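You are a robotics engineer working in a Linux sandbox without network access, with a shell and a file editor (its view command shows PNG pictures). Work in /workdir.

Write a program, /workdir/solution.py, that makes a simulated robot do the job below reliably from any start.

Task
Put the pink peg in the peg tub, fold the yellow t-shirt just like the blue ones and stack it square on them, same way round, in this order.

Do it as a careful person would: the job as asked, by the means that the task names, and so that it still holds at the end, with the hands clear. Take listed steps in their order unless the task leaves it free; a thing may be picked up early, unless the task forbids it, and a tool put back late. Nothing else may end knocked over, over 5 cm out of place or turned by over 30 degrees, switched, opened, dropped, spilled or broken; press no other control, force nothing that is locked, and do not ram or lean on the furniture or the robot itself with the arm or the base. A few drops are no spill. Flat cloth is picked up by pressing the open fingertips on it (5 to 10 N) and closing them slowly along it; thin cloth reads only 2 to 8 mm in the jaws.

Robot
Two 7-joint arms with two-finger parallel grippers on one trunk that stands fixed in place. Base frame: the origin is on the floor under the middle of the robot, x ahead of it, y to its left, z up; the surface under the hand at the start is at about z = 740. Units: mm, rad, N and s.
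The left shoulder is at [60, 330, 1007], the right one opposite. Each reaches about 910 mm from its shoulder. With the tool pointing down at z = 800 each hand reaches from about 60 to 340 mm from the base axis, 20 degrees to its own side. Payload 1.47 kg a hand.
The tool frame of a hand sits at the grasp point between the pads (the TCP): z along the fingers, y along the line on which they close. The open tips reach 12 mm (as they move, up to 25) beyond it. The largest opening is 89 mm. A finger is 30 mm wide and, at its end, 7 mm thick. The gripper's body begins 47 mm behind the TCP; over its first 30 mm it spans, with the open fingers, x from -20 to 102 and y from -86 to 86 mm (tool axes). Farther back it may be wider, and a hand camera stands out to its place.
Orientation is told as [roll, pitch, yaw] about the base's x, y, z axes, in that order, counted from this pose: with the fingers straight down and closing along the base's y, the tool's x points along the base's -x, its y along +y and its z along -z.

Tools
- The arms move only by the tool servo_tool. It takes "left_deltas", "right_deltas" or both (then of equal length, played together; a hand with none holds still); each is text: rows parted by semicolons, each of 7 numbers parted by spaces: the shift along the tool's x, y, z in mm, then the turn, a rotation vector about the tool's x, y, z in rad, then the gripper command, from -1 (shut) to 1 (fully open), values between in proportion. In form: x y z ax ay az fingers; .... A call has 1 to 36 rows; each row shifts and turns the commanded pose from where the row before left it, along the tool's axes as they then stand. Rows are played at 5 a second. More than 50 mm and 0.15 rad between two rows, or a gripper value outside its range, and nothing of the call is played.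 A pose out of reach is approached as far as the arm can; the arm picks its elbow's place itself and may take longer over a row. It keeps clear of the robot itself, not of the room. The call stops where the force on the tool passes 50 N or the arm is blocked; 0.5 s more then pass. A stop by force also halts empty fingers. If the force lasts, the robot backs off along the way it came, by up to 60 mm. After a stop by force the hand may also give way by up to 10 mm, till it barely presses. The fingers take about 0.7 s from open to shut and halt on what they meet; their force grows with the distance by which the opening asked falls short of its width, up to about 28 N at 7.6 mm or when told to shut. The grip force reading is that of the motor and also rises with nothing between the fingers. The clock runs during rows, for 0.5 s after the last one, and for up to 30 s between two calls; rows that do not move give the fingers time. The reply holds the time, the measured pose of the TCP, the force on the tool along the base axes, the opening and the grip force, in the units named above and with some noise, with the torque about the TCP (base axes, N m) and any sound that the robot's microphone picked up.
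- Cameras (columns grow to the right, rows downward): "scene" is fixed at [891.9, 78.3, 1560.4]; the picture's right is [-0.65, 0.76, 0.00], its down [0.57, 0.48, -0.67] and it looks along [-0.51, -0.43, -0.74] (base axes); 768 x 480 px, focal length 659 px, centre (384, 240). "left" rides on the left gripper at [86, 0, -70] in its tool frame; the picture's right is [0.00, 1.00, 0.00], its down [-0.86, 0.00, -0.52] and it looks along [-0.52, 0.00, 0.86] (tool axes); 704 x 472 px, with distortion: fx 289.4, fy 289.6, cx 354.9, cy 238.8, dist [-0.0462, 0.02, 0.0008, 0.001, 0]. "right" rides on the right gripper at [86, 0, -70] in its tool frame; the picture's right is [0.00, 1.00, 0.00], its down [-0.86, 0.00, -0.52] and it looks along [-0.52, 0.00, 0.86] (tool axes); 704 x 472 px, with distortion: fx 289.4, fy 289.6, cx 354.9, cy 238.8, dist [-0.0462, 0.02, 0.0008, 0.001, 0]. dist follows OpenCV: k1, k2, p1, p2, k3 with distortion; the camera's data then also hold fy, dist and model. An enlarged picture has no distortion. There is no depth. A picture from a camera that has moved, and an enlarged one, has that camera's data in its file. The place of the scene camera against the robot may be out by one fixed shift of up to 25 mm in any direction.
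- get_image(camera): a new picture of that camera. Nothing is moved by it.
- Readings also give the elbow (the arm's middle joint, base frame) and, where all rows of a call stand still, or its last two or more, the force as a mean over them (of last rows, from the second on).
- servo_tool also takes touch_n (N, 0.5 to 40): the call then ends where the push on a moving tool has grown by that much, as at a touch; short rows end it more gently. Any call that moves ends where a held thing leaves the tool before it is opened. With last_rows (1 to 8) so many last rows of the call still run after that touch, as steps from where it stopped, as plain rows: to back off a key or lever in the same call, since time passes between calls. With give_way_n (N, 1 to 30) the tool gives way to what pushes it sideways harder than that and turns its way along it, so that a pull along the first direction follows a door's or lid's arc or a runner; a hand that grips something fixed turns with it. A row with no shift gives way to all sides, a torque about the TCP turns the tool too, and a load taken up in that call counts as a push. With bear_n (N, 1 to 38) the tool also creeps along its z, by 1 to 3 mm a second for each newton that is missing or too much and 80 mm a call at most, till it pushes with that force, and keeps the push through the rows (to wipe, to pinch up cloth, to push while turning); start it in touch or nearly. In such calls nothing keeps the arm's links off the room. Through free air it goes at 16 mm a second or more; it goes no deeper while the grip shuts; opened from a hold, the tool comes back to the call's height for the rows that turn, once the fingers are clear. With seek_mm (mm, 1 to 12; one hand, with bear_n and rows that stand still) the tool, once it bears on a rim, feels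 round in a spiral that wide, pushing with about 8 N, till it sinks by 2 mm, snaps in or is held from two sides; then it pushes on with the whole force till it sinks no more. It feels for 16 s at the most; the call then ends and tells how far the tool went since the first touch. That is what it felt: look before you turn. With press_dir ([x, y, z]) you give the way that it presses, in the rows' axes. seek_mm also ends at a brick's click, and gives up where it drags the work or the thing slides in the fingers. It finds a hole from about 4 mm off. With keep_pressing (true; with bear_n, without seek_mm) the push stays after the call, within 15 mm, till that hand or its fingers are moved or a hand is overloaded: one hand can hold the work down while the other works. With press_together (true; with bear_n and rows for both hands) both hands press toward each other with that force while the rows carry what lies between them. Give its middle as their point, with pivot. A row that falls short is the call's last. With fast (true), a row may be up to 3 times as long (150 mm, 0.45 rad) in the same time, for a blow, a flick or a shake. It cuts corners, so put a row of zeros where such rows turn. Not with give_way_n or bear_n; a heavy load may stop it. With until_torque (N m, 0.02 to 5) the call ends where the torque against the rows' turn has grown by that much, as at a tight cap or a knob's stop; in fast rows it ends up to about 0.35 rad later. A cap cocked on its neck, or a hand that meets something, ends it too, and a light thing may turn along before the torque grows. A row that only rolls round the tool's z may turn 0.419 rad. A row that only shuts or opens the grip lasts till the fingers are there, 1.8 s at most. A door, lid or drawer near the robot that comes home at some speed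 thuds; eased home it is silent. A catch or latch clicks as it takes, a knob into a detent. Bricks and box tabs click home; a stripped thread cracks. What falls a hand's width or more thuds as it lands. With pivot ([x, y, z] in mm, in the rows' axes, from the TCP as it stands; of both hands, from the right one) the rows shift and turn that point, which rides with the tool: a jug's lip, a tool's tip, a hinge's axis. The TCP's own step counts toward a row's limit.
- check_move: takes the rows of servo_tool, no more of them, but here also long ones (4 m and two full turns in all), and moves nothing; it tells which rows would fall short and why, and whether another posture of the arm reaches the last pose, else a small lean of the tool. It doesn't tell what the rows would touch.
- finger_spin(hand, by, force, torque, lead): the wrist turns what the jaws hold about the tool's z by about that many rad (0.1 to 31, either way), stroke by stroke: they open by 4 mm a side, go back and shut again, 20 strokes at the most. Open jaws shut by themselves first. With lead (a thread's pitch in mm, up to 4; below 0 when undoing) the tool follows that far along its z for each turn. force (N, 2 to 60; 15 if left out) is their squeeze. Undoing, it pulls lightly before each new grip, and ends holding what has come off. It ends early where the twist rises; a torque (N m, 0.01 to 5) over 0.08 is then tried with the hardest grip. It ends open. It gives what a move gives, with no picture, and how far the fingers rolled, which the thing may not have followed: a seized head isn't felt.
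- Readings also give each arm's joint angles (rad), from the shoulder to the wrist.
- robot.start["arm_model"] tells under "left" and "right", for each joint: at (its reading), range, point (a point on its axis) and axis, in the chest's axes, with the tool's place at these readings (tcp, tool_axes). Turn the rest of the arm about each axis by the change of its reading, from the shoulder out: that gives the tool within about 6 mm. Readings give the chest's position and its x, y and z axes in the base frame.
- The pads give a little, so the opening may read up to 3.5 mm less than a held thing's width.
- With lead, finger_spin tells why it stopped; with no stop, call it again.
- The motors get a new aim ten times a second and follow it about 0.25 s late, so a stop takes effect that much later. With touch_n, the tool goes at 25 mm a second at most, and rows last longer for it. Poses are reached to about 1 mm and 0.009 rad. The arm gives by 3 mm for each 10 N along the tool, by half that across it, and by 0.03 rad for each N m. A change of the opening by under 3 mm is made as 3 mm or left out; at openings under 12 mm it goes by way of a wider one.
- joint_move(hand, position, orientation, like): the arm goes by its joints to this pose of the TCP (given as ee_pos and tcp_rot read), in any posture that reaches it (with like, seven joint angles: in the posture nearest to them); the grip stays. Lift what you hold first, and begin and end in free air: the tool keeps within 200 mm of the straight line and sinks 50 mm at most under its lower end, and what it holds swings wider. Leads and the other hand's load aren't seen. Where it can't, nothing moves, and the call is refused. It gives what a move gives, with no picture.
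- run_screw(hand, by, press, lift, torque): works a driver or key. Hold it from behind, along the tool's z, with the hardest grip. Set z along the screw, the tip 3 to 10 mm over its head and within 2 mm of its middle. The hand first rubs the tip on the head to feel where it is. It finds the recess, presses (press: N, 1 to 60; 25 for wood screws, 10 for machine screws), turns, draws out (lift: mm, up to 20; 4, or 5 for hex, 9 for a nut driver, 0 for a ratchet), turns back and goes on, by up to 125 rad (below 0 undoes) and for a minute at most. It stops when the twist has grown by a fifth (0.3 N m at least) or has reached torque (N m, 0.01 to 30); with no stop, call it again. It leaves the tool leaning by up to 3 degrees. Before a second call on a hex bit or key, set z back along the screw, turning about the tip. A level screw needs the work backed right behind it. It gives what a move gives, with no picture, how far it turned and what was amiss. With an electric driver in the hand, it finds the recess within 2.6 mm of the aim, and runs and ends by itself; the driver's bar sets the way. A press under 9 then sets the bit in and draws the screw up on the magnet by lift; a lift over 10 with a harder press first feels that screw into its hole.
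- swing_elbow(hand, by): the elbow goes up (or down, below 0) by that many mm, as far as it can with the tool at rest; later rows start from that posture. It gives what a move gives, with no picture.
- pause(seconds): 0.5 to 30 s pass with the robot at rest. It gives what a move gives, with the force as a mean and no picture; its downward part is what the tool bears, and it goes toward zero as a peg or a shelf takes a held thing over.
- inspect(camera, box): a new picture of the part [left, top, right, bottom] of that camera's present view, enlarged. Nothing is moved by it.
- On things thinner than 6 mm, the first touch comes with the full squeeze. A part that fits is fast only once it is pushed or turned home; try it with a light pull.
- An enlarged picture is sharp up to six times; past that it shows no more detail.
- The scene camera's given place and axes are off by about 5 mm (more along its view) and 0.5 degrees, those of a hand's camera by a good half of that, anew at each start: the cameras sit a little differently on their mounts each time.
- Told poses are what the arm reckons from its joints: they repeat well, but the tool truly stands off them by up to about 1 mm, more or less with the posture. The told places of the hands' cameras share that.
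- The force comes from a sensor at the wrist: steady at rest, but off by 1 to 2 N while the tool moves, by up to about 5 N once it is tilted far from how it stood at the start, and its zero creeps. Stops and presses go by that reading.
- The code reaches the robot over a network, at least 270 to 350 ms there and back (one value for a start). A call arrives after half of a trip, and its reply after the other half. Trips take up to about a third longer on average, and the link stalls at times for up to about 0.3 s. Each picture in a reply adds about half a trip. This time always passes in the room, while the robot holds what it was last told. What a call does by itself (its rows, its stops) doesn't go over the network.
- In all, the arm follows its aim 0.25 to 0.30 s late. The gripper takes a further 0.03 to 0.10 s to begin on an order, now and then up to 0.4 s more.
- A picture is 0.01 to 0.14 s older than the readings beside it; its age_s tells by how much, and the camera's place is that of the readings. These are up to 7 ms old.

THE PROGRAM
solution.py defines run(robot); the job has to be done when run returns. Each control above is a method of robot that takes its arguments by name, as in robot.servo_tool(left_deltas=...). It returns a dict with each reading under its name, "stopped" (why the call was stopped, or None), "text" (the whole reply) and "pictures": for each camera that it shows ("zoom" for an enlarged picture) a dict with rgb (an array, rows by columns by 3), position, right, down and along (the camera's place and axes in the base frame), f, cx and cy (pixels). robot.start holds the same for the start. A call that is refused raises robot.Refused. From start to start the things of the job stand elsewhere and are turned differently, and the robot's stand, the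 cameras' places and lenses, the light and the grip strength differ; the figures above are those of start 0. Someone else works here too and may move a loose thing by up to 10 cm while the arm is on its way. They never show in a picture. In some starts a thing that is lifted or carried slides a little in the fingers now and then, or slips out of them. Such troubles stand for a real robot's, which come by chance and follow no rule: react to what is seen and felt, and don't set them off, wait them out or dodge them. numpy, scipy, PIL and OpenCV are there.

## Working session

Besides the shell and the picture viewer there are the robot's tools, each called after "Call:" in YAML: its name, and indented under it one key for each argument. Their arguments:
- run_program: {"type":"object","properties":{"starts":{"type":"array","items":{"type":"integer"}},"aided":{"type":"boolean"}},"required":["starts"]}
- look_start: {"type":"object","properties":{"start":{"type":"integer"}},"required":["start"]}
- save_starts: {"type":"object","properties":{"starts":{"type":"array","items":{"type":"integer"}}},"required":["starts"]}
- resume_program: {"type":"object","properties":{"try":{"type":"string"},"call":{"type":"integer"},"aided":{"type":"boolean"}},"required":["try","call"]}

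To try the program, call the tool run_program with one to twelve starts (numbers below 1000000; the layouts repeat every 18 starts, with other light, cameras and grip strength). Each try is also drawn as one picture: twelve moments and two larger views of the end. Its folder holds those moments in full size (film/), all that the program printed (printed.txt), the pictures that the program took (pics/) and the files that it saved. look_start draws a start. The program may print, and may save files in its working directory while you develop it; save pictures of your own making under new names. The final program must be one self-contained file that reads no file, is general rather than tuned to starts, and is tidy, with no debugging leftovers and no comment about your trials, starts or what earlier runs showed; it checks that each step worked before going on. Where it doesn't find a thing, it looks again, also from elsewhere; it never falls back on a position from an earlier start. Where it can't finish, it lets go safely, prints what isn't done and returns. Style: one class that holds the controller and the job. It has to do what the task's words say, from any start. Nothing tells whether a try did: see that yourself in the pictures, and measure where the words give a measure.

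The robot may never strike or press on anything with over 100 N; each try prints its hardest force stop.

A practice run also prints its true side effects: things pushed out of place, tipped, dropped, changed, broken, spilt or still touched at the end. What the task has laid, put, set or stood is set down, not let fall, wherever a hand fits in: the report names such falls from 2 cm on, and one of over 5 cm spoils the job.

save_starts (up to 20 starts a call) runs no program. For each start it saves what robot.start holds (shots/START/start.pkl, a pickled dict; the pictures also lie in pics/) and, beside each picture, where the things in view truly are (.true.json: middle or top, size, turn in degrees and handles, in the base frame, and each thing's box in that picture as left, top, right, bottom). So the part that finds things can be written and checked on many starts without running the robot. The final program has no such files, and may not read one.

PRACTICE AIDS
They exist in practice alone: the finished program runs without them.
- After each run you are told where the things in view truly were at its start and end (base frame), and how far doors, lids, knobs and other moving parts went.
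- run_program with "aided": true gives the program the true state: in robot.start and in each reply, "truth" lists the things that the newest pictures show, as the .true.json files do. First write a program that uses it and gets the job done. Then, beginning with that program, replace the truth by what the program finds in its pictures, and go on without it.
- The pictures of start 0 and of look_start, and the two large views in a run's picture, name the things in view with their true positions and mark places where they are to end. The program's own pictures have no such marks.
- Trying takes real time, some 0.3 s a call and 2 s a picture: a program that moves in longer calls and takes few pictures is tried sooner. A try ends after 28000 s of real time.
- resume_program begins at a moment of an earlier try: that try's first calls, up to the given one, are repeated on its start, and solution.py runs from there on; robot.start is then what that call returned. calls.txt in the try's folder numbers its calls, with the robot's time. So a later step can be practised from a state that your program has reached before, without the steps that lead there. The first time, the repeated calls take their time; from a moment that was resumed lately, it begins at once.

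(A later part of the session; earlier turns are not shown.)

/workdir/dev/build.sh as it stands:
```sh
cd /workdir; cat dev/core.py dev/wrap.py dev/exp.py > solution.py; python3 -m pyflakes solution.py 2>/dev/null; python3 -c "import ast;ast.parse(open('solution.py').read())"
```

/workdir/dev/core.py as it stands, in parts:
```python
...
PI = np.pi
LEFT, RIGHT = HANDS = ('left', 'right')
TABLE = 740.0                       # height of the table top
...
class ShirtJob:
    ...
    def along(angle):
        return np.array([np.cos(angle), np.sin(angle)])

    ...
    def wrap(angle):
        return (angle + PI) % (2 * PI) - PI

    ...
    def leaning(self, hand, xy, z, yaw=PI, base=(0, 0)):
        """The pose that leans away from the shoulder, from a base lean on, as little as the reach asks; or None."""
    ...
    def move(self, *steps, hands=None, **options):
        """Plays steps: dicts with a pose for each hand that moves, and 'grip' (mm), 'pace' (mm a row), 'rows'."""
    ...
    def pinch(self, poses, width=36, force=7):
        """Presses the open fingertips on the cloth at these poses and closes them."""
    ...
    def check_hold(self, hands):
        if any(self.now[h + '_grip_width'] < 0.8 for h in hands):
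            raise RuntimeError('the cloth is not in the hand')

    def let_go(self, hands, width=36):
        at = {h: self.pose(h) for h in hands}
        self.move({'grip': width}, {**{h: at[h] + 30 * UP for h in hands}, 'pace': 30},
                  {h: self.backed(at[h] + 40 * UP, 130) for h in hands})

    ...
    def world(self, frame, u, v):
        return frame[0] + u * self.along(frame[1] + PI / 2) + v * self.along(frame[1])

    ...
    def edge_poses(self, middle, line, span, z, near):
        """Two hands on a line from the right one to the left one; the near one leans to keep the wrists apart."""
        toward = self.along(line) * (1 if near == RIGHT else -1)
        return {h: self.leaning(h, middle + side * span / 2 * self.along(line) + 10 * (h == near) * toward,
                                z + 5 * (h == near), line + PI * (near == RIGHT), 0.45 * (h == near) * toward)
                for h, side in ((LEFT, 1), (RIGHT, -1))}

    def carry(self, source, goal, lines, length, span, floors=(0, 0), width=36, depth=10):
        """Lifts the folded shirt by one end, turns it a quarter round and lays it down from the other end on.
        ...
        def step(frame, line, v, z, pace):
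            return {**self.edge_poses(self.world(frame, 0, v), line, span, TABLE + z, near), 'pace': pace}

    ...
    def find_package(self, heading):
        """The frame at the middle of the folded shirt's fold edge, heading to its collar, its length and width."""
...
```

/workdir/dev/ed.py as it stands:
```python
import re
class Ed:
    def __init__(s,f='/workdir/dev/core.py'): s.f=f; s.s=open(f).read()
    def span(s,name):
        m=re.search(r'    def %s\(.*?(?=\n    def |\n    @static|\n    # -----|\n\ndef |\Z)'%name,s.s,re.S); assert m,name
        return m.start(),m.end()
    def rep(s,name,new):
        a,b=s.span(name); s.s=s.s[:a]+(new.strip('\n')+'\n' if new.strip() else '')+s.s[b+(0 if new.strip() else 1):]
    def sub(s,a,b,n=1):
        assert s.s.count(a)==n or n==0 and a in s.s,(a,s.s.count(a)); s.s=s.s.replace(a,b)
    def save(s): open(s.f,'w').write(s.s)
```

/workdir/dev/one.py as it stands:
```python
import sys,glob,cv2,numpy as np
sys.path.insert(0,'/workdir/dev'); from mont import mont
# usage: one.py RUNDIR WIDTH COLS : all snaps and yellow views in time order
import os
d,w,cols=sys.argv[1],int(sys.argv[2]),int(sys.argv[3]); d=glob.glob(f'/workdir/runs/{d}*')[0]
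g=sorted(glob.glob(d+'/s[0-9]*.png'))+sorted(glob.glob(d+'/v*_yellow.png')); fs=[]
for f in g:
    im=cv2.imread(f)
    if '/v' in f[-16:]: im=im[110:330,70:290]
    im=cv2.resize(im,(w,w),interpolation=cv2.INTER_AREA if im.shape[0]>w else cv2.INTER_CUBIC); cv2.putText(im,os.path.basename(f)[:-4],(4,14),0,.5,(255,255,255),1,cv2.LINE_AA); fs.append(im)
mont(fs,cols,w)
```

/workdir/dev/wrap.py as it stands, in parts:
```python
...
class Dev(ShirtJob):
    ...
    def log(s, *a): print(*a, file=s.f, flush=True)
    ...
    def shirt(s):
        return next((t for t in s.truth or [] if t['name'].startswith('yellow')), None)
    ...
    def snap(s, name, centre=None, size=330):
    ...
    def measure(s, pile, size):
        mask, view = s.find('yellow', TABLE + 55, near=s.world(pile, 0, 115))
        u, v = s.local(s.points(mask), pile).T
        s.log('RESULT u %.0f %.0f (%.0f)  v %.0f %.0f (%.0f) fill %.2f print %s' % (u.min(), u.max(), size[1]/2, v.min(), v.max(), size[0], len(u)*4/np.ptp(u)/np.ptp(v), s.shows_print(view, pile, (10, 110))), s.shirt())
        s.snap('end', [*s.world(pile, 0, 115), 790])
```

View /tmp/m.png

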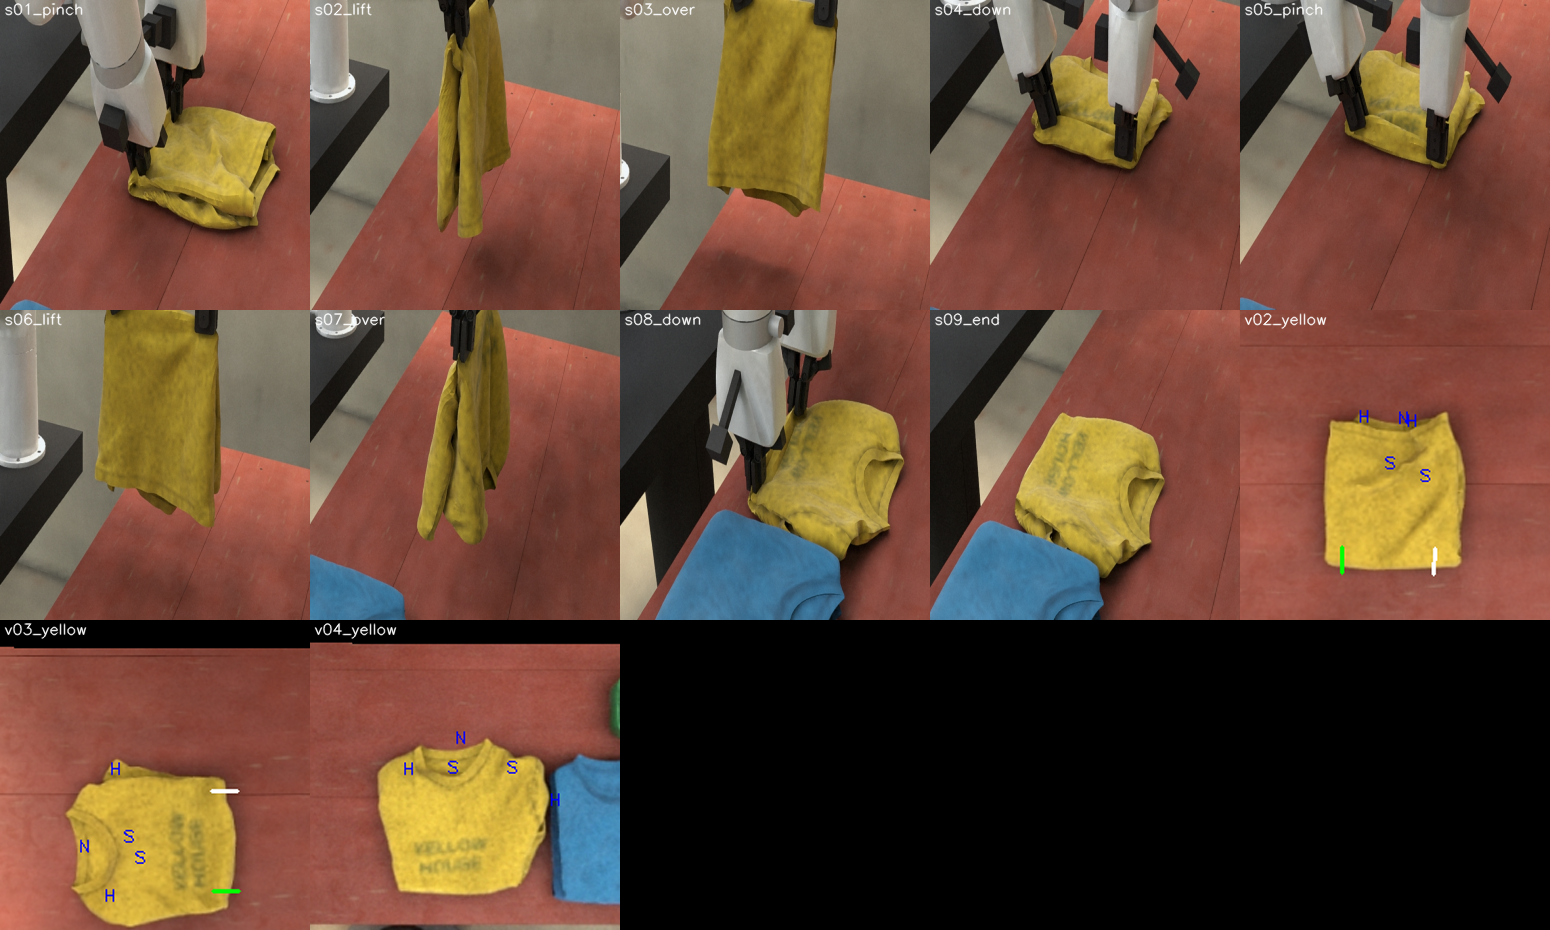

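```bash
cd /workdir; sed -i "s/^WAY = .*/WAY = 'BB'/" dev/exp.py; sh dev/build.sh
```

```text
(no output)
```

Call:
resume_program:
  try: "014_start22"
  call: 107
  aided: true

```text
start 22: the program ran to its end; ended at 364 s after 40 calls; force stops 0; side effects: none; picture: runs/016_start22/film.png
truly, at the start (base frame, mm): pink peg middle [590.0, -219.0, 748.0], turned 98.0 degrees; tee peg tub top [665.0, -495.0, 744.0], turned -90.0 degrees; yellow t-shirt middle [573.0, -66.0, 774.0], its own corners (two of the hem, then the upper outer ends) [[509.0, -40.0, 742.0], [561.0, -61.0, 741.0], [564.0, -163.0, 741.0], [549.0, 33.0, 745.0]], the middle of its top edge [656.0, -105.0, 742.0], 20% lying open; folded blue t-shirt middle [483.0, -433.0, 771.0], turned -89.0 degrees; folded blue t-shirt middle [481.0, -430.0, 750.0], turned -91.0 degrees; peg tub middle [665.0, -495.0, 757.0], turned -90.0 degrees
truly, at the end (base frame, mm): pink peg middle [671.0, -496.0, 752.0], turned -90.0 degrees; tee peg tub top [665.0, -495.0, 744.0], turned -90.0 degrees; yellow t-shirt middle [401.0, -186.0, 745.0], its own corners (two of the hem, then the upper outer ends) [[591.0, -186.0, 762.0], [587.0, -251.0, 772.0], [311.0, -219.0, 690.0], [323.0, -199.0, 726.0]], the middle of its top edge [383.0, -108.0, 742.0], 37% lying open
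```

```bash
cd /workdir; python3 dev/one.py 016 310 5; grep -v '^#' runs/016_start22/log.txt | cut -c1-200; grep '\[.[a-zA-Z]' runs/016_start22/log.txt | grep '^#' | cut -c1-300
```

```text
  FOUND v01_blue.png [ 481. -430.] area 37960 edge 340.0
PILE (array([ 371.73243691, -433.03091888]), np.float64(0.02438541345244616)) (223.20188903808594, 181.7020263671875)
  truth [[613.0, -25.0, 745.0], [619.0, 43.0, 749.0], [535.0, -44.0, 756.0], [553.0, 6.0, 757.0]] [617.0, -13.0, 742.0] 0.27 780.0
  FOUND v02_yellow.png [517.  -7.] area 40448 edge 336.0
PACK (array([412.33999418,  -5.30193624]), np.float64(-0.023971922715598764)) 214.2982339676967 196.13601833551172
  PINCH {'left': [600.28, 60.78, 745.0, 4.69, 0.0, 0.0], 'right': [597.13, -70.32, 750.0, 4.69, 0.01, 0.45]}
  truth [[429.0, 195.0, 784.0], [510.0, 209.0, 761.0], [442.0, 80.0, 771.0], [495.0, 106.0, 779.0]] [531.0, 132.0, 782.0] 0.29 826.0
  FOUND v03_yellow.png [470. 123.] area 43636 edge 334.0
PACK (array([490.75001176, -13.44632843]), np.float64(1.7264515933590967)) 262.18837936460574 194.0436994812984
  PINCH {'left': [395.64, 208.68, 750.0, 3.3, 0.44, 0.07], 'right': [523.13, 228.69, 745.0, 3.3, 0.06, 0.08]}
  truth [[591.0, -186.0, 762.0], [587.0, -251.0, 772.0], [311.0, -219.0, 690.0], [323.0, -199.0, 726.0]] [383.0, -108.0, 742.0] 0.37 782.0
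  FOUND v04_yellow.png [ 451. -187.] area 45012 edge 348.0
RESULT u -84 120 (91)  v -60 226 (223) fill 0.77 print True {'name': 'yellow t-shirt', 'centre': [401.0, -186.0, 745.0], 'corners': [[585.0, -288.0, 757.0], [602.0, -116.0, 753.0], [285.0, -92.0, 698.
#9 servo 27/287 [601  60 745] f[-0.5  0.4  2.7] w60.5 j[ 0.5  0.7 -0.1  2. ] [598 -70 751] f[-0.5  0.1  0.9] w59.9 j[ 0.   0.6  0.4 -1.6] ['stopped in row 6 (left hand): touch']
```

View /tmp/m.png

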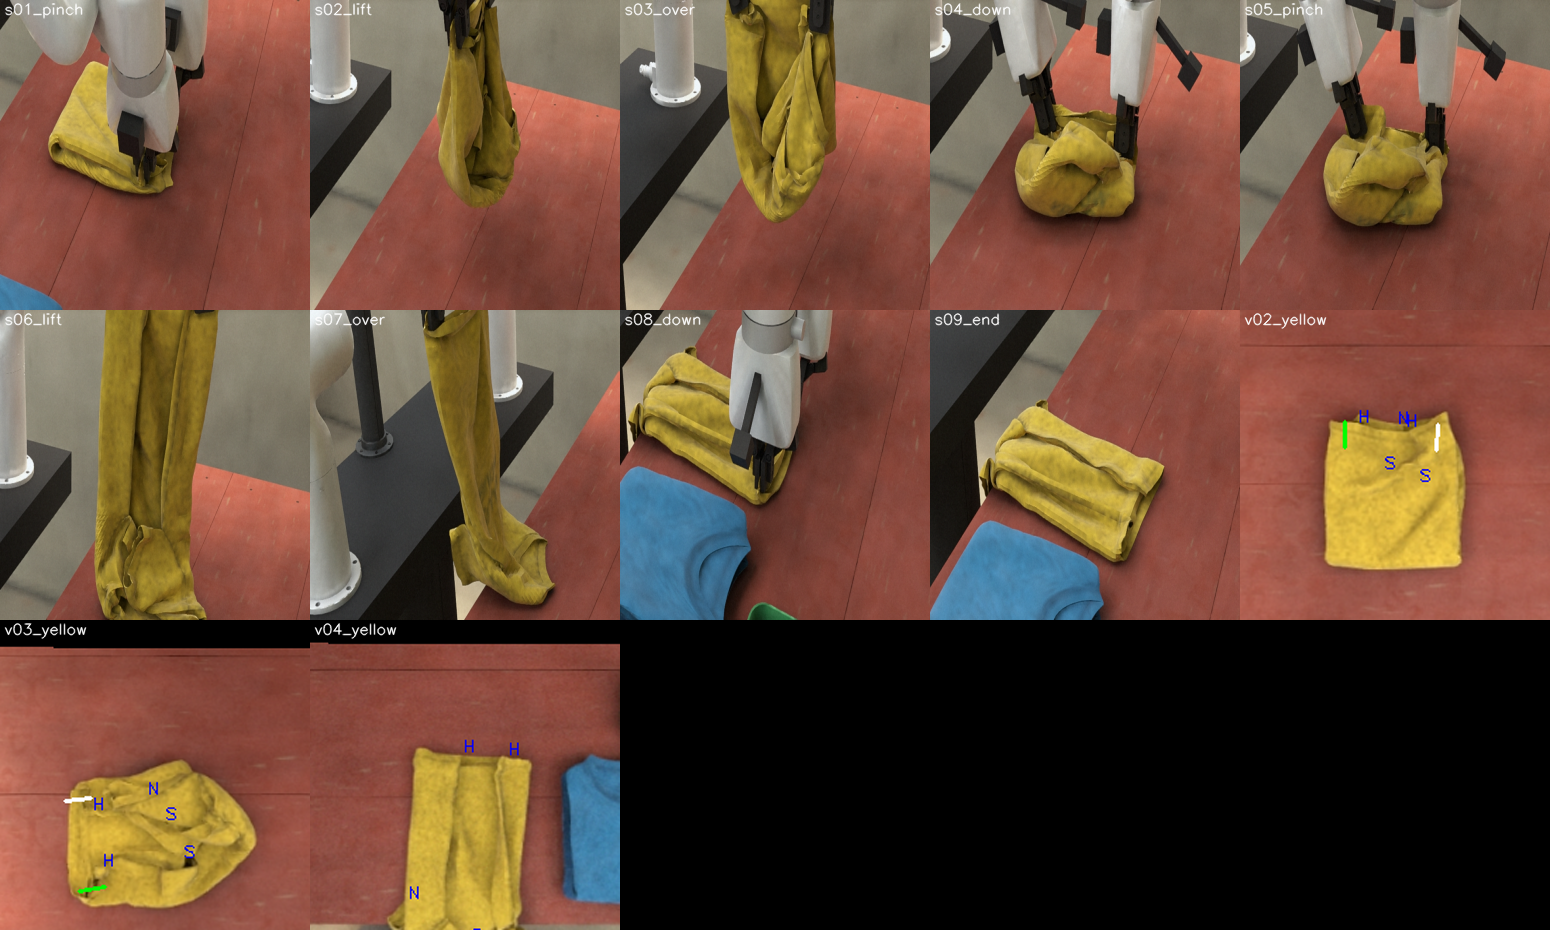

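```bash
cd /workdir; grep -n 'w[0-9]\.' runs/016_start22/log.txt | cut -c1-170 | head -4;  grep -n 'w[0-9]\.' runs/015_start22/log.txt | cut -c1-170 | head -3; cat > /tmp/e1.py <<'EOF'
import sys; sys.path.insert(0,'/workdir/dev')
from ed import Ed
e=Ed()
e.sub("near = RIGHT if lines[0] < 3 * PI / 4 else LEFT","near = RIGHT if sum(lines) < PI else LEFT")
e.sub("(70, 55), (25, 14))])","(depth + 50, 55), (depth + 10, 14))])")
e.sub("self.let_go(HANDS, 36)\n\n    def find_package","self.let_go(HANDS, width)\n\n    def find_package")
e.sub("step(source, first, 50, 130 + floors[0], 30)","step(source, first, depth + 40, 110 + floors[0], 30)")
e.sub("((length + 25, length + 10), (length, length - 35), (length - 70, length - 80),","((length + 15, length + 10), (length, length - 25 - depth), (length - 60, length - 70 - depth),")
e.save()
EOF
python3 /tmp/e1.py; cat > dev/exp.py <<'EOF'
def run(robot):
    s = Dev(robot)
    try:
        s.edge = 330; s.seen['yellow'] = np.array([[500., 0]]); s.seen['blue'] = s.seen['green'] = np.array([[484., -350]])
        pile, size = (np.array([370., -200]), 0), (223, 182); fl = 0
        other = lambda f, n: (s.world(f, 0, n), f[1] + PI)
        frame, n, w = s.find_package(0); s.log('PACK', frame, n, w)
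        goal = (np.array([s.edge + 125, -40]), PI / 2)
        s.carry(other(frame, n), goal, (PI / 2, PI), n, w - 70, width=70, depth=46)
        s.seen['yellow'] = s.world(goal, 0, 110)[None]
        frame, n, w = s.find_package(-PI / 2); s.log('PACK', frame, n, w)
        s.carry(other(frame, n), other(pile, size[0]), (0, PI / 2), n, w - 70, (0, fl), width=70, depth=46)
        s.measure(pile, size)
    except Exception:
        s.log('CRASH', traceback.format_exc())
EOF
sh dev/build.sh
```

```text
14:#10 servo 67/294 [601  59 749] f[-0.6 -0.4  7. ] w7.2 j[ 0.5  0.7 -0.1  2. ] [599 -67 751] f[-1.6  1.8  8.4] w6.5 j[ 0.   0.6  0.4 -1.6] 
15:#12 servo 92/298 [ 518   62 1010] f[ 0.2  0.  -0.2] w6.8 j[ 0.6  0.2 -0.1  2.1] [ 516  -68 1013] f[-0.5  0.3 -1.4] w5.9 j[-0.1  0.   0.4 -1.4] 
16:#14 servo 120/303 [ 531  -25 1014] f[ 0.2 -0.1 -0.3] w6.5 j[0.5 0.4 0.1 0.7] [ 400  -24 1019] f[-0.5  1.2 -0.7] w5.2 j[-0.3 -0.7  1.   0.5] 
17:#16 servo 147/309 [532 189 756] f[ 0.5 -0.7  2.4] w6.8 j[0.3 0.4 0.  0.3] [400 188 759] f[-0.3  0.6  1.2] w5.2 j[-1.2 -1.   2.2  0.8] 
14:#10 servo 41/290 [426  65 748] f[1.4 1.2 7.1] w5.9 j[0.4 0.3 0.3 2.3] [423 -63 752] f[-0.9 -0.6  6.7] w5.9 j[ 0.3  0.2  0.3 -1.9] 
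15:#12 servo 65/294 [ 523   61 1009] f[ 0.1  0.  -0.5] w5.9 j[0.3 0.2 0.2 2.1] [ 520  -69 1014] f[-0.6  0.3 -1.5] w5.6 j[ 0.2  0.   0.2 -1.4] 
16:#14 servo 97/301 [ 532  238 1014] f[ 0.2  0.  -0.6] w5.6 j[-1.3  0.2  1.6  0.4] [ 401  239 1017] f[-0.3  1.2 -0.6] w5.2 j[0.8 0.6 0.5 1.4] 
```

Call:
resume_program:
  try: "014_start22"
  call: 107
  aided: true

```text
start 22: the program ran to its end; ended at 355 s after 36 calls; force stops 0; side effects: none; picture: runs/017_start22/film.png
truly, at the start (base frame, mm): pink peg middle [590.0, -219.0, 748.0], turned 98.0 degrees; tee peg tub top [665.0, -495.0, 744.0], turned -90.0 degrees; yellow t-shirt middle [573.0, -66.0, 774.0], its own corners (two of the hem, then the upper outer ends) [[509.0, -40.0, 742.0], [561.0, -61.0, 741.0], [564.0, -163.0, 741.0], [549.0, 33.0, 745.0]], the middle of its top edge [656.0, -105.0, 742.0], 20% lying open; folded blue t-shirt middle [483.0, -433.0, 771.0], turned -89.0 degrees; folded blue t-shirt middle [481.0, -430.0, 750.0], turned -91.0 degrees; peg tub middle [665.0, -495.0, 757.0], turned -90.0 degrees
truly, at the end (base frame, mm): pink peg middle [671.0, -496.0, 752.0], turned -90.0 degrees; tee peg tub top [665.0, -495.0, 744.0], turned -90.0 degrees; yellow t-shirt middle [456.0, -210.0, 758.0], its own corners (two of the hem, then the upper outer ends) [[540.0, -156.0, 773.0], [584.0, -243.0, 760.0], [463.0, -161.0, 755.0], [370.0, -151.0, 765.0]], the middle of its top edge [479.0, -267.0, 777.0], 27% lying open
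```

```bash
cd /workdir; python3 dev/one.py 017 310 5; grep -v '^#' runs/017_start22/log.txt | cut -c1-200; grep 'w[0-9]*\.. .*f' runs/017_start22/log.txt | grep -v w8 | cut -c1-200
```

```text
  truth [[613.0, -25.0, 745.0], [619.0, 43.0, 749.0], [535.0, -44.0, 756.0], [553.0, 6.0, 757.0]] [617.0, -13.0, 742.0] 0.27 780.0
  FOUND v01_yellow.png [517.  -7.] area 40464 edge 336.0
PACK (array([411.5659405 ,  -5.72592437]), np.float64(-0.02237516777754265)) 215.06527298542446 198.04043173312766
  PINCH {'left': [581.8, 44.5, 750.0, 1.55, -0.01, -0.45], 'right': [579.16, -73.51, 745.0, 1.55, 0.0, 0.0]}
  truth [[516.0, 20.0, 769.0], [427.0, -28.0, 775.0], [498.0, 81.0, 754.0], [456.0, 54.0, 750.0]] [454.0, 66.0, 770.0] 0.26 794.0
  FOUND v02_yellow.png [469.  72.] area 38444 edge 334.0
PACK (array([466.71058112, 180.81315093]), np.float64(-1.543253036731019)) 222.10897790869973 190.1490114836089
  PINCH {'left': [531.61, 6.43, 745.0, 3.17, 0.0, 0.0], 'right': [421.51, 3.39, 750.0, 3.17, 0.45, 0.01]}
  truth [[540.0, -156.0, 773.0], [584.0, -243.0, 760.0], [463.0, -161.0, 755.0], [370.0, -151.0, 765.0]] [479.0, -267.0, 777.0] 0.27 807.0
  FOUND v03_yellow.png [ 477. -201.] area 35832 edge 346.0
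RESULT u -84 86 (91)  v -26 220 (223) fill 0.86 print True {'name': 'yellow t-shirt', 'centre': [456.0, -210.0, 758.0], 'corners': [[362.0, -250.0, 781.0], [591.0, -289.0, 753.0], [558.0, -112.0, 755.
#4 servo 11/278 [583  45 775] f[ 0.9 -0.2  1.6] w70.0 j[ 0.4  0.6 -0.  -1.8] [580 -72 770] f[ 0.  -0.2 -0.1] w70.0 j[0.2 0.6 0.3 2.2] 
#5 servo 21/280 [582  44 750] f[ 1.1 -0.7  3.9] w70.0 j[ 0.4  0.6  0.  -1.8] [580 -74 744] f[-0.5 -0.3  2.3] w70.4 j[0.2 0.6 0.3 2.2] ['stopped in row 6 (left hand): touch']
#6 servo 44/284 [584  45 754] f[ 1.  -0.6  8.4] w10.4 j[ 0.4  0.6  0.  -1.8] [580 -72 749] f[-0.4  0.7  6.4] w7.6 j[0.2 0.6 0.3 2.2] 
#8 servo 71/288 [ 517   47 1016] f[ 0.8 -1.2  1.4] w9.5 j[ 0.4  0.  -0.  -1.4] [ 516  -74 1010] f[ 0.   0.9 -0.4] w7.2 j[0.2 0.2 0.3 2.1] 
#12 servo 133/300 [407  14 762] f[0.1 1.8 3.6] w9.2 j[-1.3 -0.4  2.1  1. ] [527  17 756] f[-0.9  0.8  1.9] w7.2 j[0.2 0.7 0.5 0.9] 
#14 servo 154/304 [351  15 919] f[-0.5  0.6 -0.1] w69.7 j[ 0.  -0.5  0.9  0.9] [526  17 924] f[-0.1 -0.2 -0.1] w69.7 j[0.1 0.4 0.6 0.8] 
#15 joint 155/307 [351  15 919] f[-0.5  0.5  0. ] w69.7 j[ 0.  -0.5  0.9  0.9] [ 510 -462  990] f[ 0.1  0.  -0.1] w69.7 j[-0.3 -0.   0.1 -0.3] 
#16 joint 157/309 [ 407   70 1204] f[-0.4  0.7 -0.3] w69.7 j[ 0.8 -0.3  0.   0.7] [ 510 -461  990] f[-0.1 -0.1  0.2] w69.7 j[-0.3 -0.   0.1 -0.3] 
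#20 servo 166/318 [532   5 772] f[ 0.4  0.2 -0.1] w69.7 j[0.3 0.6 0.3 0.8] [421   2 774] f[-0.5  1.3 -0.4] w69.7 j[-1.3 -0.4  2.2  1. ] 
#21 servo 176/321 [532   6 746] f[0.3 0.1 0.5] w69.7 j[0.3 0.6 0.3 0.8] [422   3 753] f[-1.2  1.1  2.1] w69.7 j[-1.4 -0.5  2.3  1. ] ['stopped in row 7 (right hand): touch']
#22 servo 193/324 [533   6 746] f[-0.6  1.5  7.2] w7.6 j[0.3 0.6 0.3 0.8] [424   6 757] f[0.1 2.7 8.7] w11.2 j[-1.4 -0.5  2.3  1. ] 
#24 servo 213/328 [ 531   71 1019] f[ 0.2  0.4 -0.2] w7.6 j[0.2 0.2 0.4 0.6] [ 420   67 1021] f[-0.3  1.3 -1.3] w10.4 j[-0.8  0.1  1.8  1.3] 
#26 servo 240/334 [ 346 -141 1022] f[0.4 0.1 0.1] w7.2 j[0.6 0.3 0.5 2.4] [ 345 -250 1027] f[-0.6  0.4 -1.5] w9.2 j[-1.5  1.7  2.4 -0.4] 
#28 servo 273/340 [ 536 -139  754] f[0.1 0.1 0.4] w7.2 j[0.6 0.9 0.3 2.4] [ 538 -248  761] f[-1.3  0.5  0.2] w9.2 j[-1.3  1.7  1.6 -0.8] 
#30 servo 286/343 [ 536 -139  922] f[0.3 0.3 0.1] w69.7 j[0.6 0.8 0.3 2.4] [ 537 -305  917] f[-0.5  0.2 -1.2] w69.7 j[-1.3  1.6  1.9 -0.9] 
#31 joint 289/348 [510 462 990] f[0.2 0.5 0.1] w69.7 j[-0.3 -0.  -0.  -0.3] [ 537 -305  917] f[-0.6  0.2 -1.2] w69.7 j[-1.3  1.6  1.9 -0.9] 
#32 joint 291/352 [510 462 990] f[0.5 0.1 0.2] w69.7 j[-0.3 -0.  -0.  -0.3] [ 431 -200 1206] f[-0.4  0.7 -0.3] w69.7 j[ 0.5 -0.4 -0.   0.4] 
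```

View /tmp/m.png

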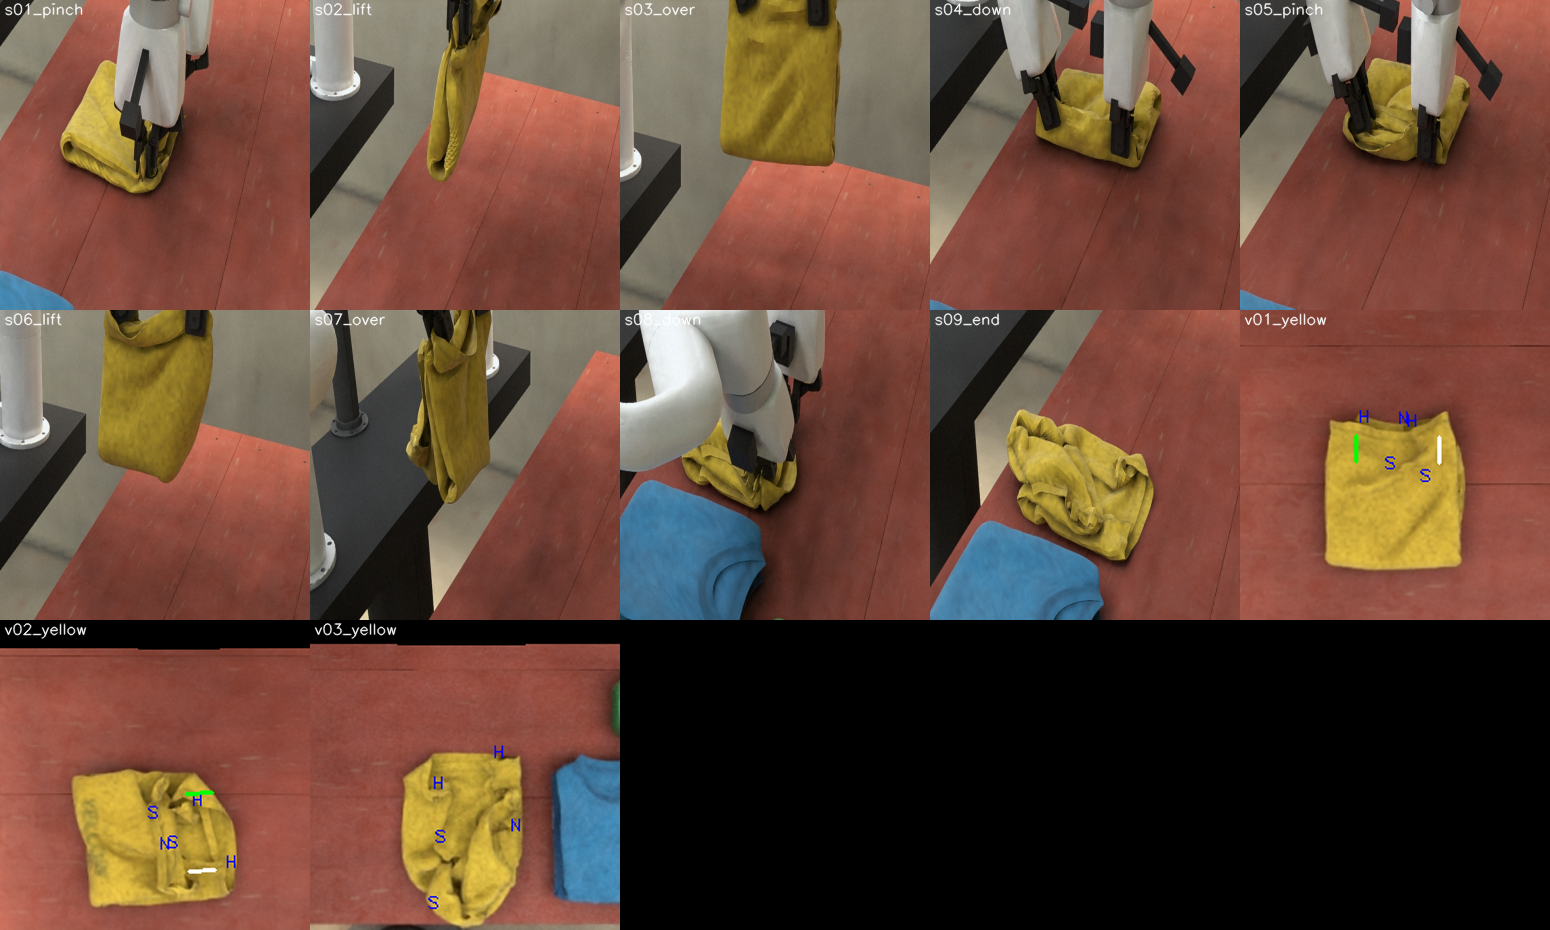

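```bash
cd /workdir; cat > /tmp/e1.py <<'EOF'
import sys; sys.path.insert(0,'/workdir/dev')
from ed import Ed
e=Ed()
e.rep('carry','''
    def carry(self, source, goal, near, length, span, width, depths, floor=0, snaps=False):
        """Lifts the folded shirt by one end, turns it a quarter round and lays it down from the other end on.

        The frames lie at the middle of the held end and head into the shirt.
        """
        first, last = (line + self.wrap(2 * (frame[1] + PI / 2 - line)) / 2
                       for line, frame in zip((PI / 2, PI) if near == LEFT else (0, PI / 2), (source, goal)))
        depth, rest = depths

        def step(xy, line, z, pace):
            return {**self.edge_poses(xy, line, span, TABLE + z, near), 'pace': pace}

        hanging = length - depth - width / 4
        start, end = self.world(source, 0, length - 70), self.world(goal, 0, length + 15)
        lift = [step(self.world(source, 0, depth + 40), first, 110, 30), step(start, first, hanging, 45)]
        turn = [step(start + (end - start) * t, first + (last - first) * t, hanging + 25 + floor, 60)
                for t in (0.2, 0.4, 0.6, 0.8, 1)]
        lay = [step(self.world(goal, 0, v), last, z + floor, 25) for v, z in
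               ((length, hanging - 15), (length - 60, hanging - 55), (rest + 40, 55), (rest, 14))]
        self.pinch(self.edge_poses(self.world(source, 0, depth), first, span, TABLE + 5, near), width)
        self.check_hold(HANDS)
        if snaps:
            self.snap('pinch')
            self.move(*lift, *turn, {'rows': 3}, fast=True)
            self.snap('over')
            self.move(*lay)
        else:
            self.move(*lift, *turn, {'rows': 1}, *lay, fast=True)
        self.snap('down')
        self.check_hold(HANDS)
        self.let_go(HANDS, width)
''')
e.save()
EOF
python3 /tmp/e1.py; cat > dev/exp.py <<'EOF'
def run(robot):
    s = Dev(robot)
    try:
        s.edge = 330; s.seen['yellow'] = np.array([[500., 0]]); s.seen['blue'] = s.seen['green'] = np.array([[484., -350]])
        pile, size = (np.array([370., -200]), 0), (223, 182); fl = 0
        other = lambda f, n: (s.world(f, 0, n), f[1] + PI)
        frame, n, w = s.find_package(0); s.log('PACK', frame, n, w)
        goal = (np.array([s.edge + 135, 130]), -PI / 2)
        s.carry(frame, goal, LEFT, n, w - 75, 36, (10, 25))
        s.seen['yellow'] = s.world(goal, 0, 110)[None]; s.snap('turned', [*s.world(goal, 0, 110), 750])
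        frame, n, w = s.find_package(-PI / 2); s.log('PACK', frame, n, w)
        s.carry(other(frame, n), other(pile, size[0]), RIGHT, n, w - 70, 50, (45, 45), fl, True)
        s.measure(pile, size)
    except Exception:
        s.log('CRASH', traceback.format_exc())
EOF
sh dev/build.sh
```

```text
(no output)
```

Call:
resume_program:
  try: "014_start22"
  call: 107
  aided: true

```text
start 22: the program ran to its end; ended at 340 s after 30 calls; force stops 0; side effects: none; picture: runs/018_start22/film.png
truly, at the start (base frame, mm): pink peg middle [590.0, -219.0, 748.0], turned 98.0 degrees; tee peg tub top [665.0, -495.0, 744.0], turned -90.0 degrees; yellow t-shirt middle [573.0, -66.0, 774.0], its own corners (two of the hem, then the upper outer ends) [[509.0, -40.0, 742.0], [561.0, -61.0, 741.0], [564.0, -163.0, 741.0], [549.0, 33.0, 745.0]], the middle of its top edge [656.0, -105.0, 742.0], 20% lying open; folded blue t-shirt middle [483.0, -433.0, 771.0], turned -89.0 degrees; folded blue t-shirt middle [481.0, -430.0, 750.0], turned -91.0 degrees; peg tub middle [665.0, -495.0, 757.0], turned -90.0 degrees
truly, at the end (base frame, mm): pink peg middle [671.0, -496.0, 752.0], turned -90.0 degrees; tee peg tub top [665.0, -495.0, 744.0], turned -90.0 degrees; yellow t-shirt middle [467.0, -191.0, 755.0], its own corners (two of the hem, then the upper outer ends) [[530.0, -159.0, 744.0], [541.0, -291.0, 742.0], [475.0, -174.0, 747.0], [444.0, -132.0, 756.0]], the middle of its top edge [576.0, -184.0, 742.0], 33% lying open
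```

```bash
cd /workdir; python3 dev/one.py 018 380 4; grep -v '^#' runs/018_start22/log.txt | cut -c1-200; grep -E 'w1?[0-9]\.' runs/018_start22/log.txt | cut -c1-200
```

```text
  truth [[613.0, -25.0, 745.0], [619.0, 43.0, 749.0], [535.0, -44.0, 756.0], [553.0, 6.0, 757.0]] [617.0, -13.0, 742.0] 0.27 780.0
  FOUND v01_yellow.png [517.  -7.] area 40464 edge 336.0
PACK (array([411.5659405 ,  -5.72592437]), np.float64(-0.02237516777754265)) 215.06527298542446 198.04043173312766
  PINCH {'left': [422.72, 45.56, 750.0, 1.55, -0.01, -0.45], 'right': [420.19, -67.45, 745.0, 1.55, 0.0, 0.0]}
  truth [[524.0, -60.0, 745.0], [363.0, -25.0, 742.0], [498.0, -8.0, 755.0], [451.0, -34.0, 754.0]] [468.0, -89.0, 742.0] 0.29 777.0
  FOUND v02_yellow.png [470.  19.] area 43740 edge 334.0
PACK (array([478.59852775, 126.31312191]), np.float64(-1.6778733973695683)) 219.1762024591497 217.1255599137736
  PINCH {'left': [533.13, -54.73, 745.0, 3.03, 0.0, -0.0], 'right': [396.79, -40.07, 750.0, 3.03, 0.45, -0.05]}
  truth [[530.0, -159.0, 744.0], [541.0, -291.0, 742.0], [475.0, -174.0, 747.0], [444.0, -132.0, 756.0]] [576.0, -184.0, 742.0] 0.33 790.0
  FOUND v03_yellow.png [ 474. -190.] area 41292 edge 346.0
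RESULT u -104 132 (91)  v 4 218 (223) fill 0.82 print True {'name': 'yellow t-shirt', 'centre': [467.0, -191.0, 755.0], 'corners': [[392.0, -316.0, 755.0], [582.0, -262.0, 747.0], [561.0, -88.0, 751.0
#6 servo 31/280 [423  44 754] f[ 0.9 -0.6  6.7] w4.9 j[ 0.7  0.3 -0.1 -2. ] [423 -68 749] f[ 1.4 -0.2  6.7] w6.8 j[-0.   0.3  0.6  2.5] 
#7 servo 72/288 [419 105 759] f[-0.8 -1.   5. ] w4.3 j[ 0.6  0.1 -0.1  1.9] [530 105 753] f[-0.1 -1.3  5.2] w5.2 j[0.3 0.9 0.7 1.1] 
#18 servo 127/314 [534 -55 750] f[0.  1.1 6.7] w5.2 j[0.5 0.7 0.2 0.7] [400 -38 755] f[-0.7  2.3  8.6] w7.2 j[-1.2 -0.5  2.1  1.1] 
#20 servo 154/320 [ 359 -126  923] f[ 0.3 -0.7 -0.2] w4.0 j[0.8 0.3 0.2 2.3] [ 357 -266  929] f[-0.6  1.2 -1.6] w5.6 j[ 0.5 -0.7 -0.6 -1.6] 
#22 servo 174/324 [ 547 -126  754] f[ 0.1 -0.3  0.3] w4.0 j[0.7 0.9 0.1 2.3] [ 548 -263  760] f[-0.8  0.4 -0.8] w5.6 j[ 0.6  0.5 -0.7 -2.3] 
```

View /tmp/m.png

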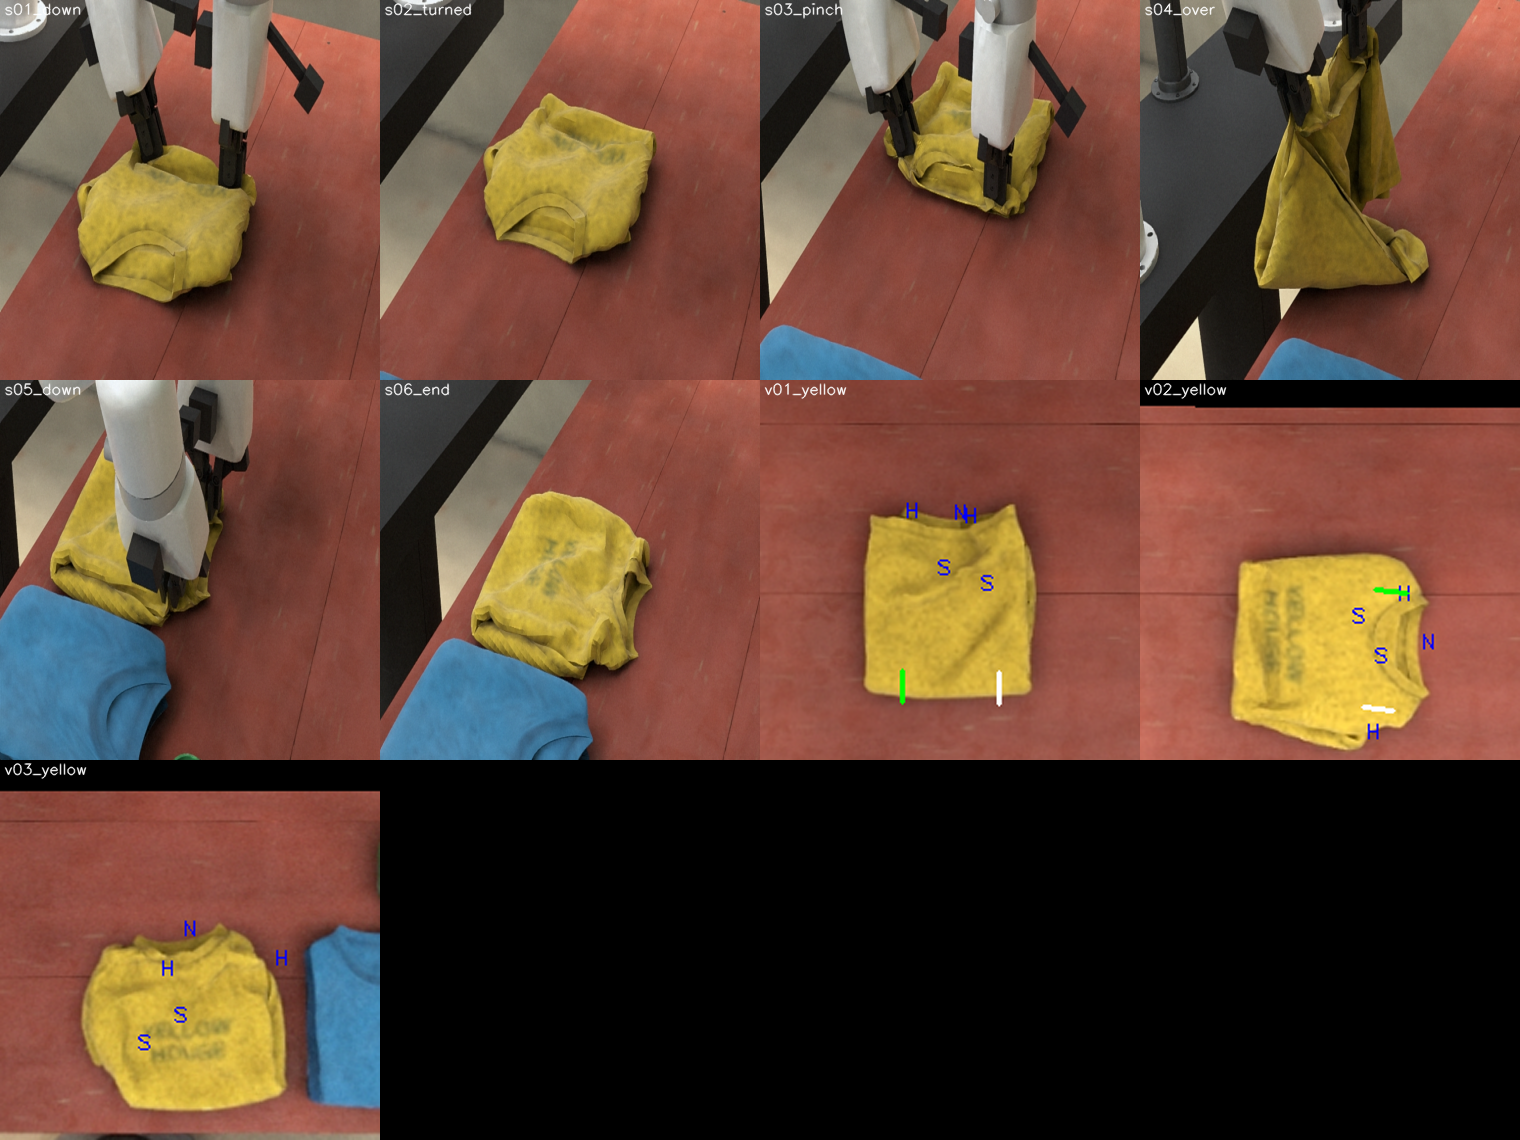

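```bash
cd /workdir; cat > dev/exp.py <<'EOF'
def run(robot):
    s = Dev(robot)
    try:
        s.edge = 330; s.seen['yellow'] = np.array([[500., 0]]); s.seen['blue'] = s.seen['green'] = np.array([[484., -350]])
        pile, size = (np.array([370., -200]), 0), (223, 182); fl = 0
        frame, n, w = s.find_package(0); s.log('PACK', frame, n, w)
        near = LEFT; line = frame[1] + PI
        a, b = 22, n - 48
        P = lambda u, z, pace=25: {**s.edge_poses(s.world(frame, u, (a + b) / 2), line, b - a, TABLE + z, near), 'pace': pace}
        u0 = -w / 2
        q = P(u0 + 12, 5); q.pop('pace')
        s.pinch(q, 46); s.snap('pinch')
        s.move(P(u0 + 25, 70), P(u0 + 60, 125), P(u0 + 110, 145)); s.snap('up')
        s.move(P(u0 + 60, 145), P(u0 + 130, 155), P(u0 + 190, 145)); s.snap('over')
        s.move(P(u0 + 250, 110), P(u0 + 300, 55), P(u0 + 325, 14)); s.snap('down')
        s.let_go(HANDS, 40)
        s.seen['yellow'] = s.world(frame, u0 + 250, 110)[None]; s.snap('turned', [*s.seen['yellow'][0], 750])
        frame, n, w = s.find_package(0); s.log('PACK', frame, n, w)
        def Q(f, v, z, pace=25):
            return {**{h: s.leaning(h, s.world(f, side * (w / 2 - 16), v), TABLE + z, f[1] + PI, -0.1 * side * s.along(f[1] + PI / 2)) for h, side in ((LEFT, 1), (RIGHT, -1))}, 'pace': pace}
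        q = Q(frame, n - 62, 3); q.pop('pace')
        s.pinch(q, 50); s.snap('pinch2')
        s.move(Q(frame, n - 90, 100), Q(frame, 50, 200), Q(pile, 0, 200)); s.snap('hang')
        s.move(Q(pile, 0, 150), Q(pile, 60, 125), Q(pile, 130, 55), Q(pile, size[0] - 62, 12)); s.snap('down2')
        s.let_go(HANDS, 50)
        s.measure(pile, size)
    except Exception:
        s.log('CRASH', traceback.format_exc())
EOF
sh dev/build.sh
```

```text
(no output)
```

Call:
resume_program:
  try: "014_start22"
  call: 107
  aided: true

```text
start 22: the program ran to its end; ended at 340 s after 35 calls; force stops 0; side effects: none; picture: runs/019_start22/film.png
truly, at the start (base frame, mm): pink peg middle [590.0, -219.0, 748.0], turned 98.0 degrees; tee peg tub top [665.0, -495.0, 744.0], turned -90.0 degrees; yellow t-shirt middle [573.0, -66.0, 774.0], its own corners (two of the hem, then the upper outer ends) [[509.0, -40.0, 742.0], [561.0, -61.0, 741.0], [564.0, -163.0, 741.0], [549.0, 33.0, 745.0]], the middle of its top edge [656.0, -105.0, 742.0], 20% lying open; folded blue t-shirt middle [483.0, -433.0, 771.0], turned -89.0 degrees; folded blue t-shirt middle [481.0, -430.0, 750.0], turned -91.0 degrees; peg tub middle [665.0, -495.0, 757.0], turned -90.0 degrees
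truly, at the end (base frame, mm): pink peg middle [671.0, -496.0, 752.0], turned -90.0 degrees; tee peg tub top [665.0, -495.0, 744.0], turned -90.0 degrees; yellow t-shirt middle [482.0, -214.0, 754.0], its own corners (two of the hem, then the upper outer ends) [[582.0, -168.0, 744.0], [592.0, -291.0, 761.0], [506.0, -269.0, 744.0], [527.0, -229.0, 745.0]], the middle of its top edge [578.0, -218.0, 747.0], 28% lying open
```

```bash
cd /workdir; python3 dev/one.py 019 380 4; grep -v '^#' runs/019_start22/log.txt | cut -c1-200; grep -E 'w1?[0-9]\.' runs/019_start22/log.txt | cut -c1-200
```

```text
  truth [[613.0, -25.0, 745.0], [619.0, 43.0, 749.0], [535.0, -44.0, 756.0], [553.0, 6.0, 757.0]] [617.0, -13.0, 742.0] 0.27 780.0
  FOUND v01_yellow.png [517.  -7.] area 40464 edge 336.0
PACK (array([411.5659405 ,  -5.72592437]), np.float64(-0.02237516777754265)) 215.06527298542446 198.04043173312766
  PINCH {'left': [441.61, -93.44, 750.0, 3.12, 0.45, -0.01], 'right': [576.64, -96.46, 745.0, 3.12, 0.0, 0.0]}
  truth [[616.0, 164.0, 747.0], [615.0, 47.0, 761.0], [535.0, 90.0, 745.0], [552.0, 112.0, 746.0]] [616.0, 118.0, 747.0] 0.28 792.0
  FOUND v02_yellow.png [526. 146.] area 42308 edge 336.0
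PACK (array([416.7286174 , 155.03066824]), np.float64(-0.08134317198484786)) 209.9108248104505 208.78141736210935
  PINCH {'left': [571.33, 231.11, 743.0, 3.06, -0.01, -0.1], 'right': [556.97, 54.91, 743.0, 3.06, 0.01, 0.1]}
  truth [[582.0, -168.0, 744.0], [592.0, -291.0, 761.0], [506.0, -269.0, 744.0], [527.0, -229.0, 745.0]] [578.0, -218.0, 747.0] 0.28 794.0
  FOUND v03_yellow.png [ 493. -202.] area 36020 edge 346.0
RESULT u -104 106 (91)  v 22 218 (223) fill 0.88 print True {'name': 'yellow t-shirt', 'centre': [482.0, -214.0, 754.0], 'corners': [[396.0, -295.0, 760.0], [595.0, -298.0, 742.0], [582.0, -88.0, 749.
#6 servo 25/282 [445 -93 754] f[-0.4  1.9  6.8] w4.0 j[0.6 0.5 0.4 1.8] [578 -94 746] f[0.3 1.7 6.6] w5.6 j[0.2 0.6 0.3 0.6] 
#8 servo 45/286 [444   4 885] f[-0.6  0.8 -0.5] w4.0 j[ 0.3 -0.   0.5  1.2] [577   1 879] f[-0.2  0.  -0.2] w5.2 j[0.3 0.6 0.3 0.7] 
#10 servo 62/290 [445  84 890] f[-0.3  0.5 -0.2] w4.0 j[ 0.3 -0.2  0.3  1. ] [581  81 885] f[-0.4 -0.1 -0.3] w5.2 j[0.5 0.8 0.3 0.8] 
#12 servo 79/293 [449 219 759] f[-0.3  0.5  1. ] w4.0 j[-0.2  0.1  0.3  1.9] [585 217 756] f[-1.1  0.1  1.4] w5.2 j[0.7 1.2 0.3 0.9] 
#23 servo 131/318 [573 227 746] f[ 0.4 -3.9  8.6] w5.2 j[-0.   0.5  0.2  0. ] [559  59 745] f[0.8 2.8 7.9] w9.2 j[0.4 0.8 0.3 0.8] 
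#25 servo 178/325 [ 371 -111  934] f[ 0.8 -3.4  0.3] w4.9 j[0.4 0.2 0.6 1. ] [ 368 -290  937] f[-0.1  3.7 -0.8] w8.5 j[ 0.1 -0.6 -0.   0. ] 
#27 servo 201/328 [ 530 -111  753] f[ 0.2 -2.8  1. ] w4.9 j[0.4 0.8 0.4 0.9] [ 532 -288  753] f[-0.6  2.4  0.2] w8.5 j[ 0.1  0.3 -0.  -0.1] 
```

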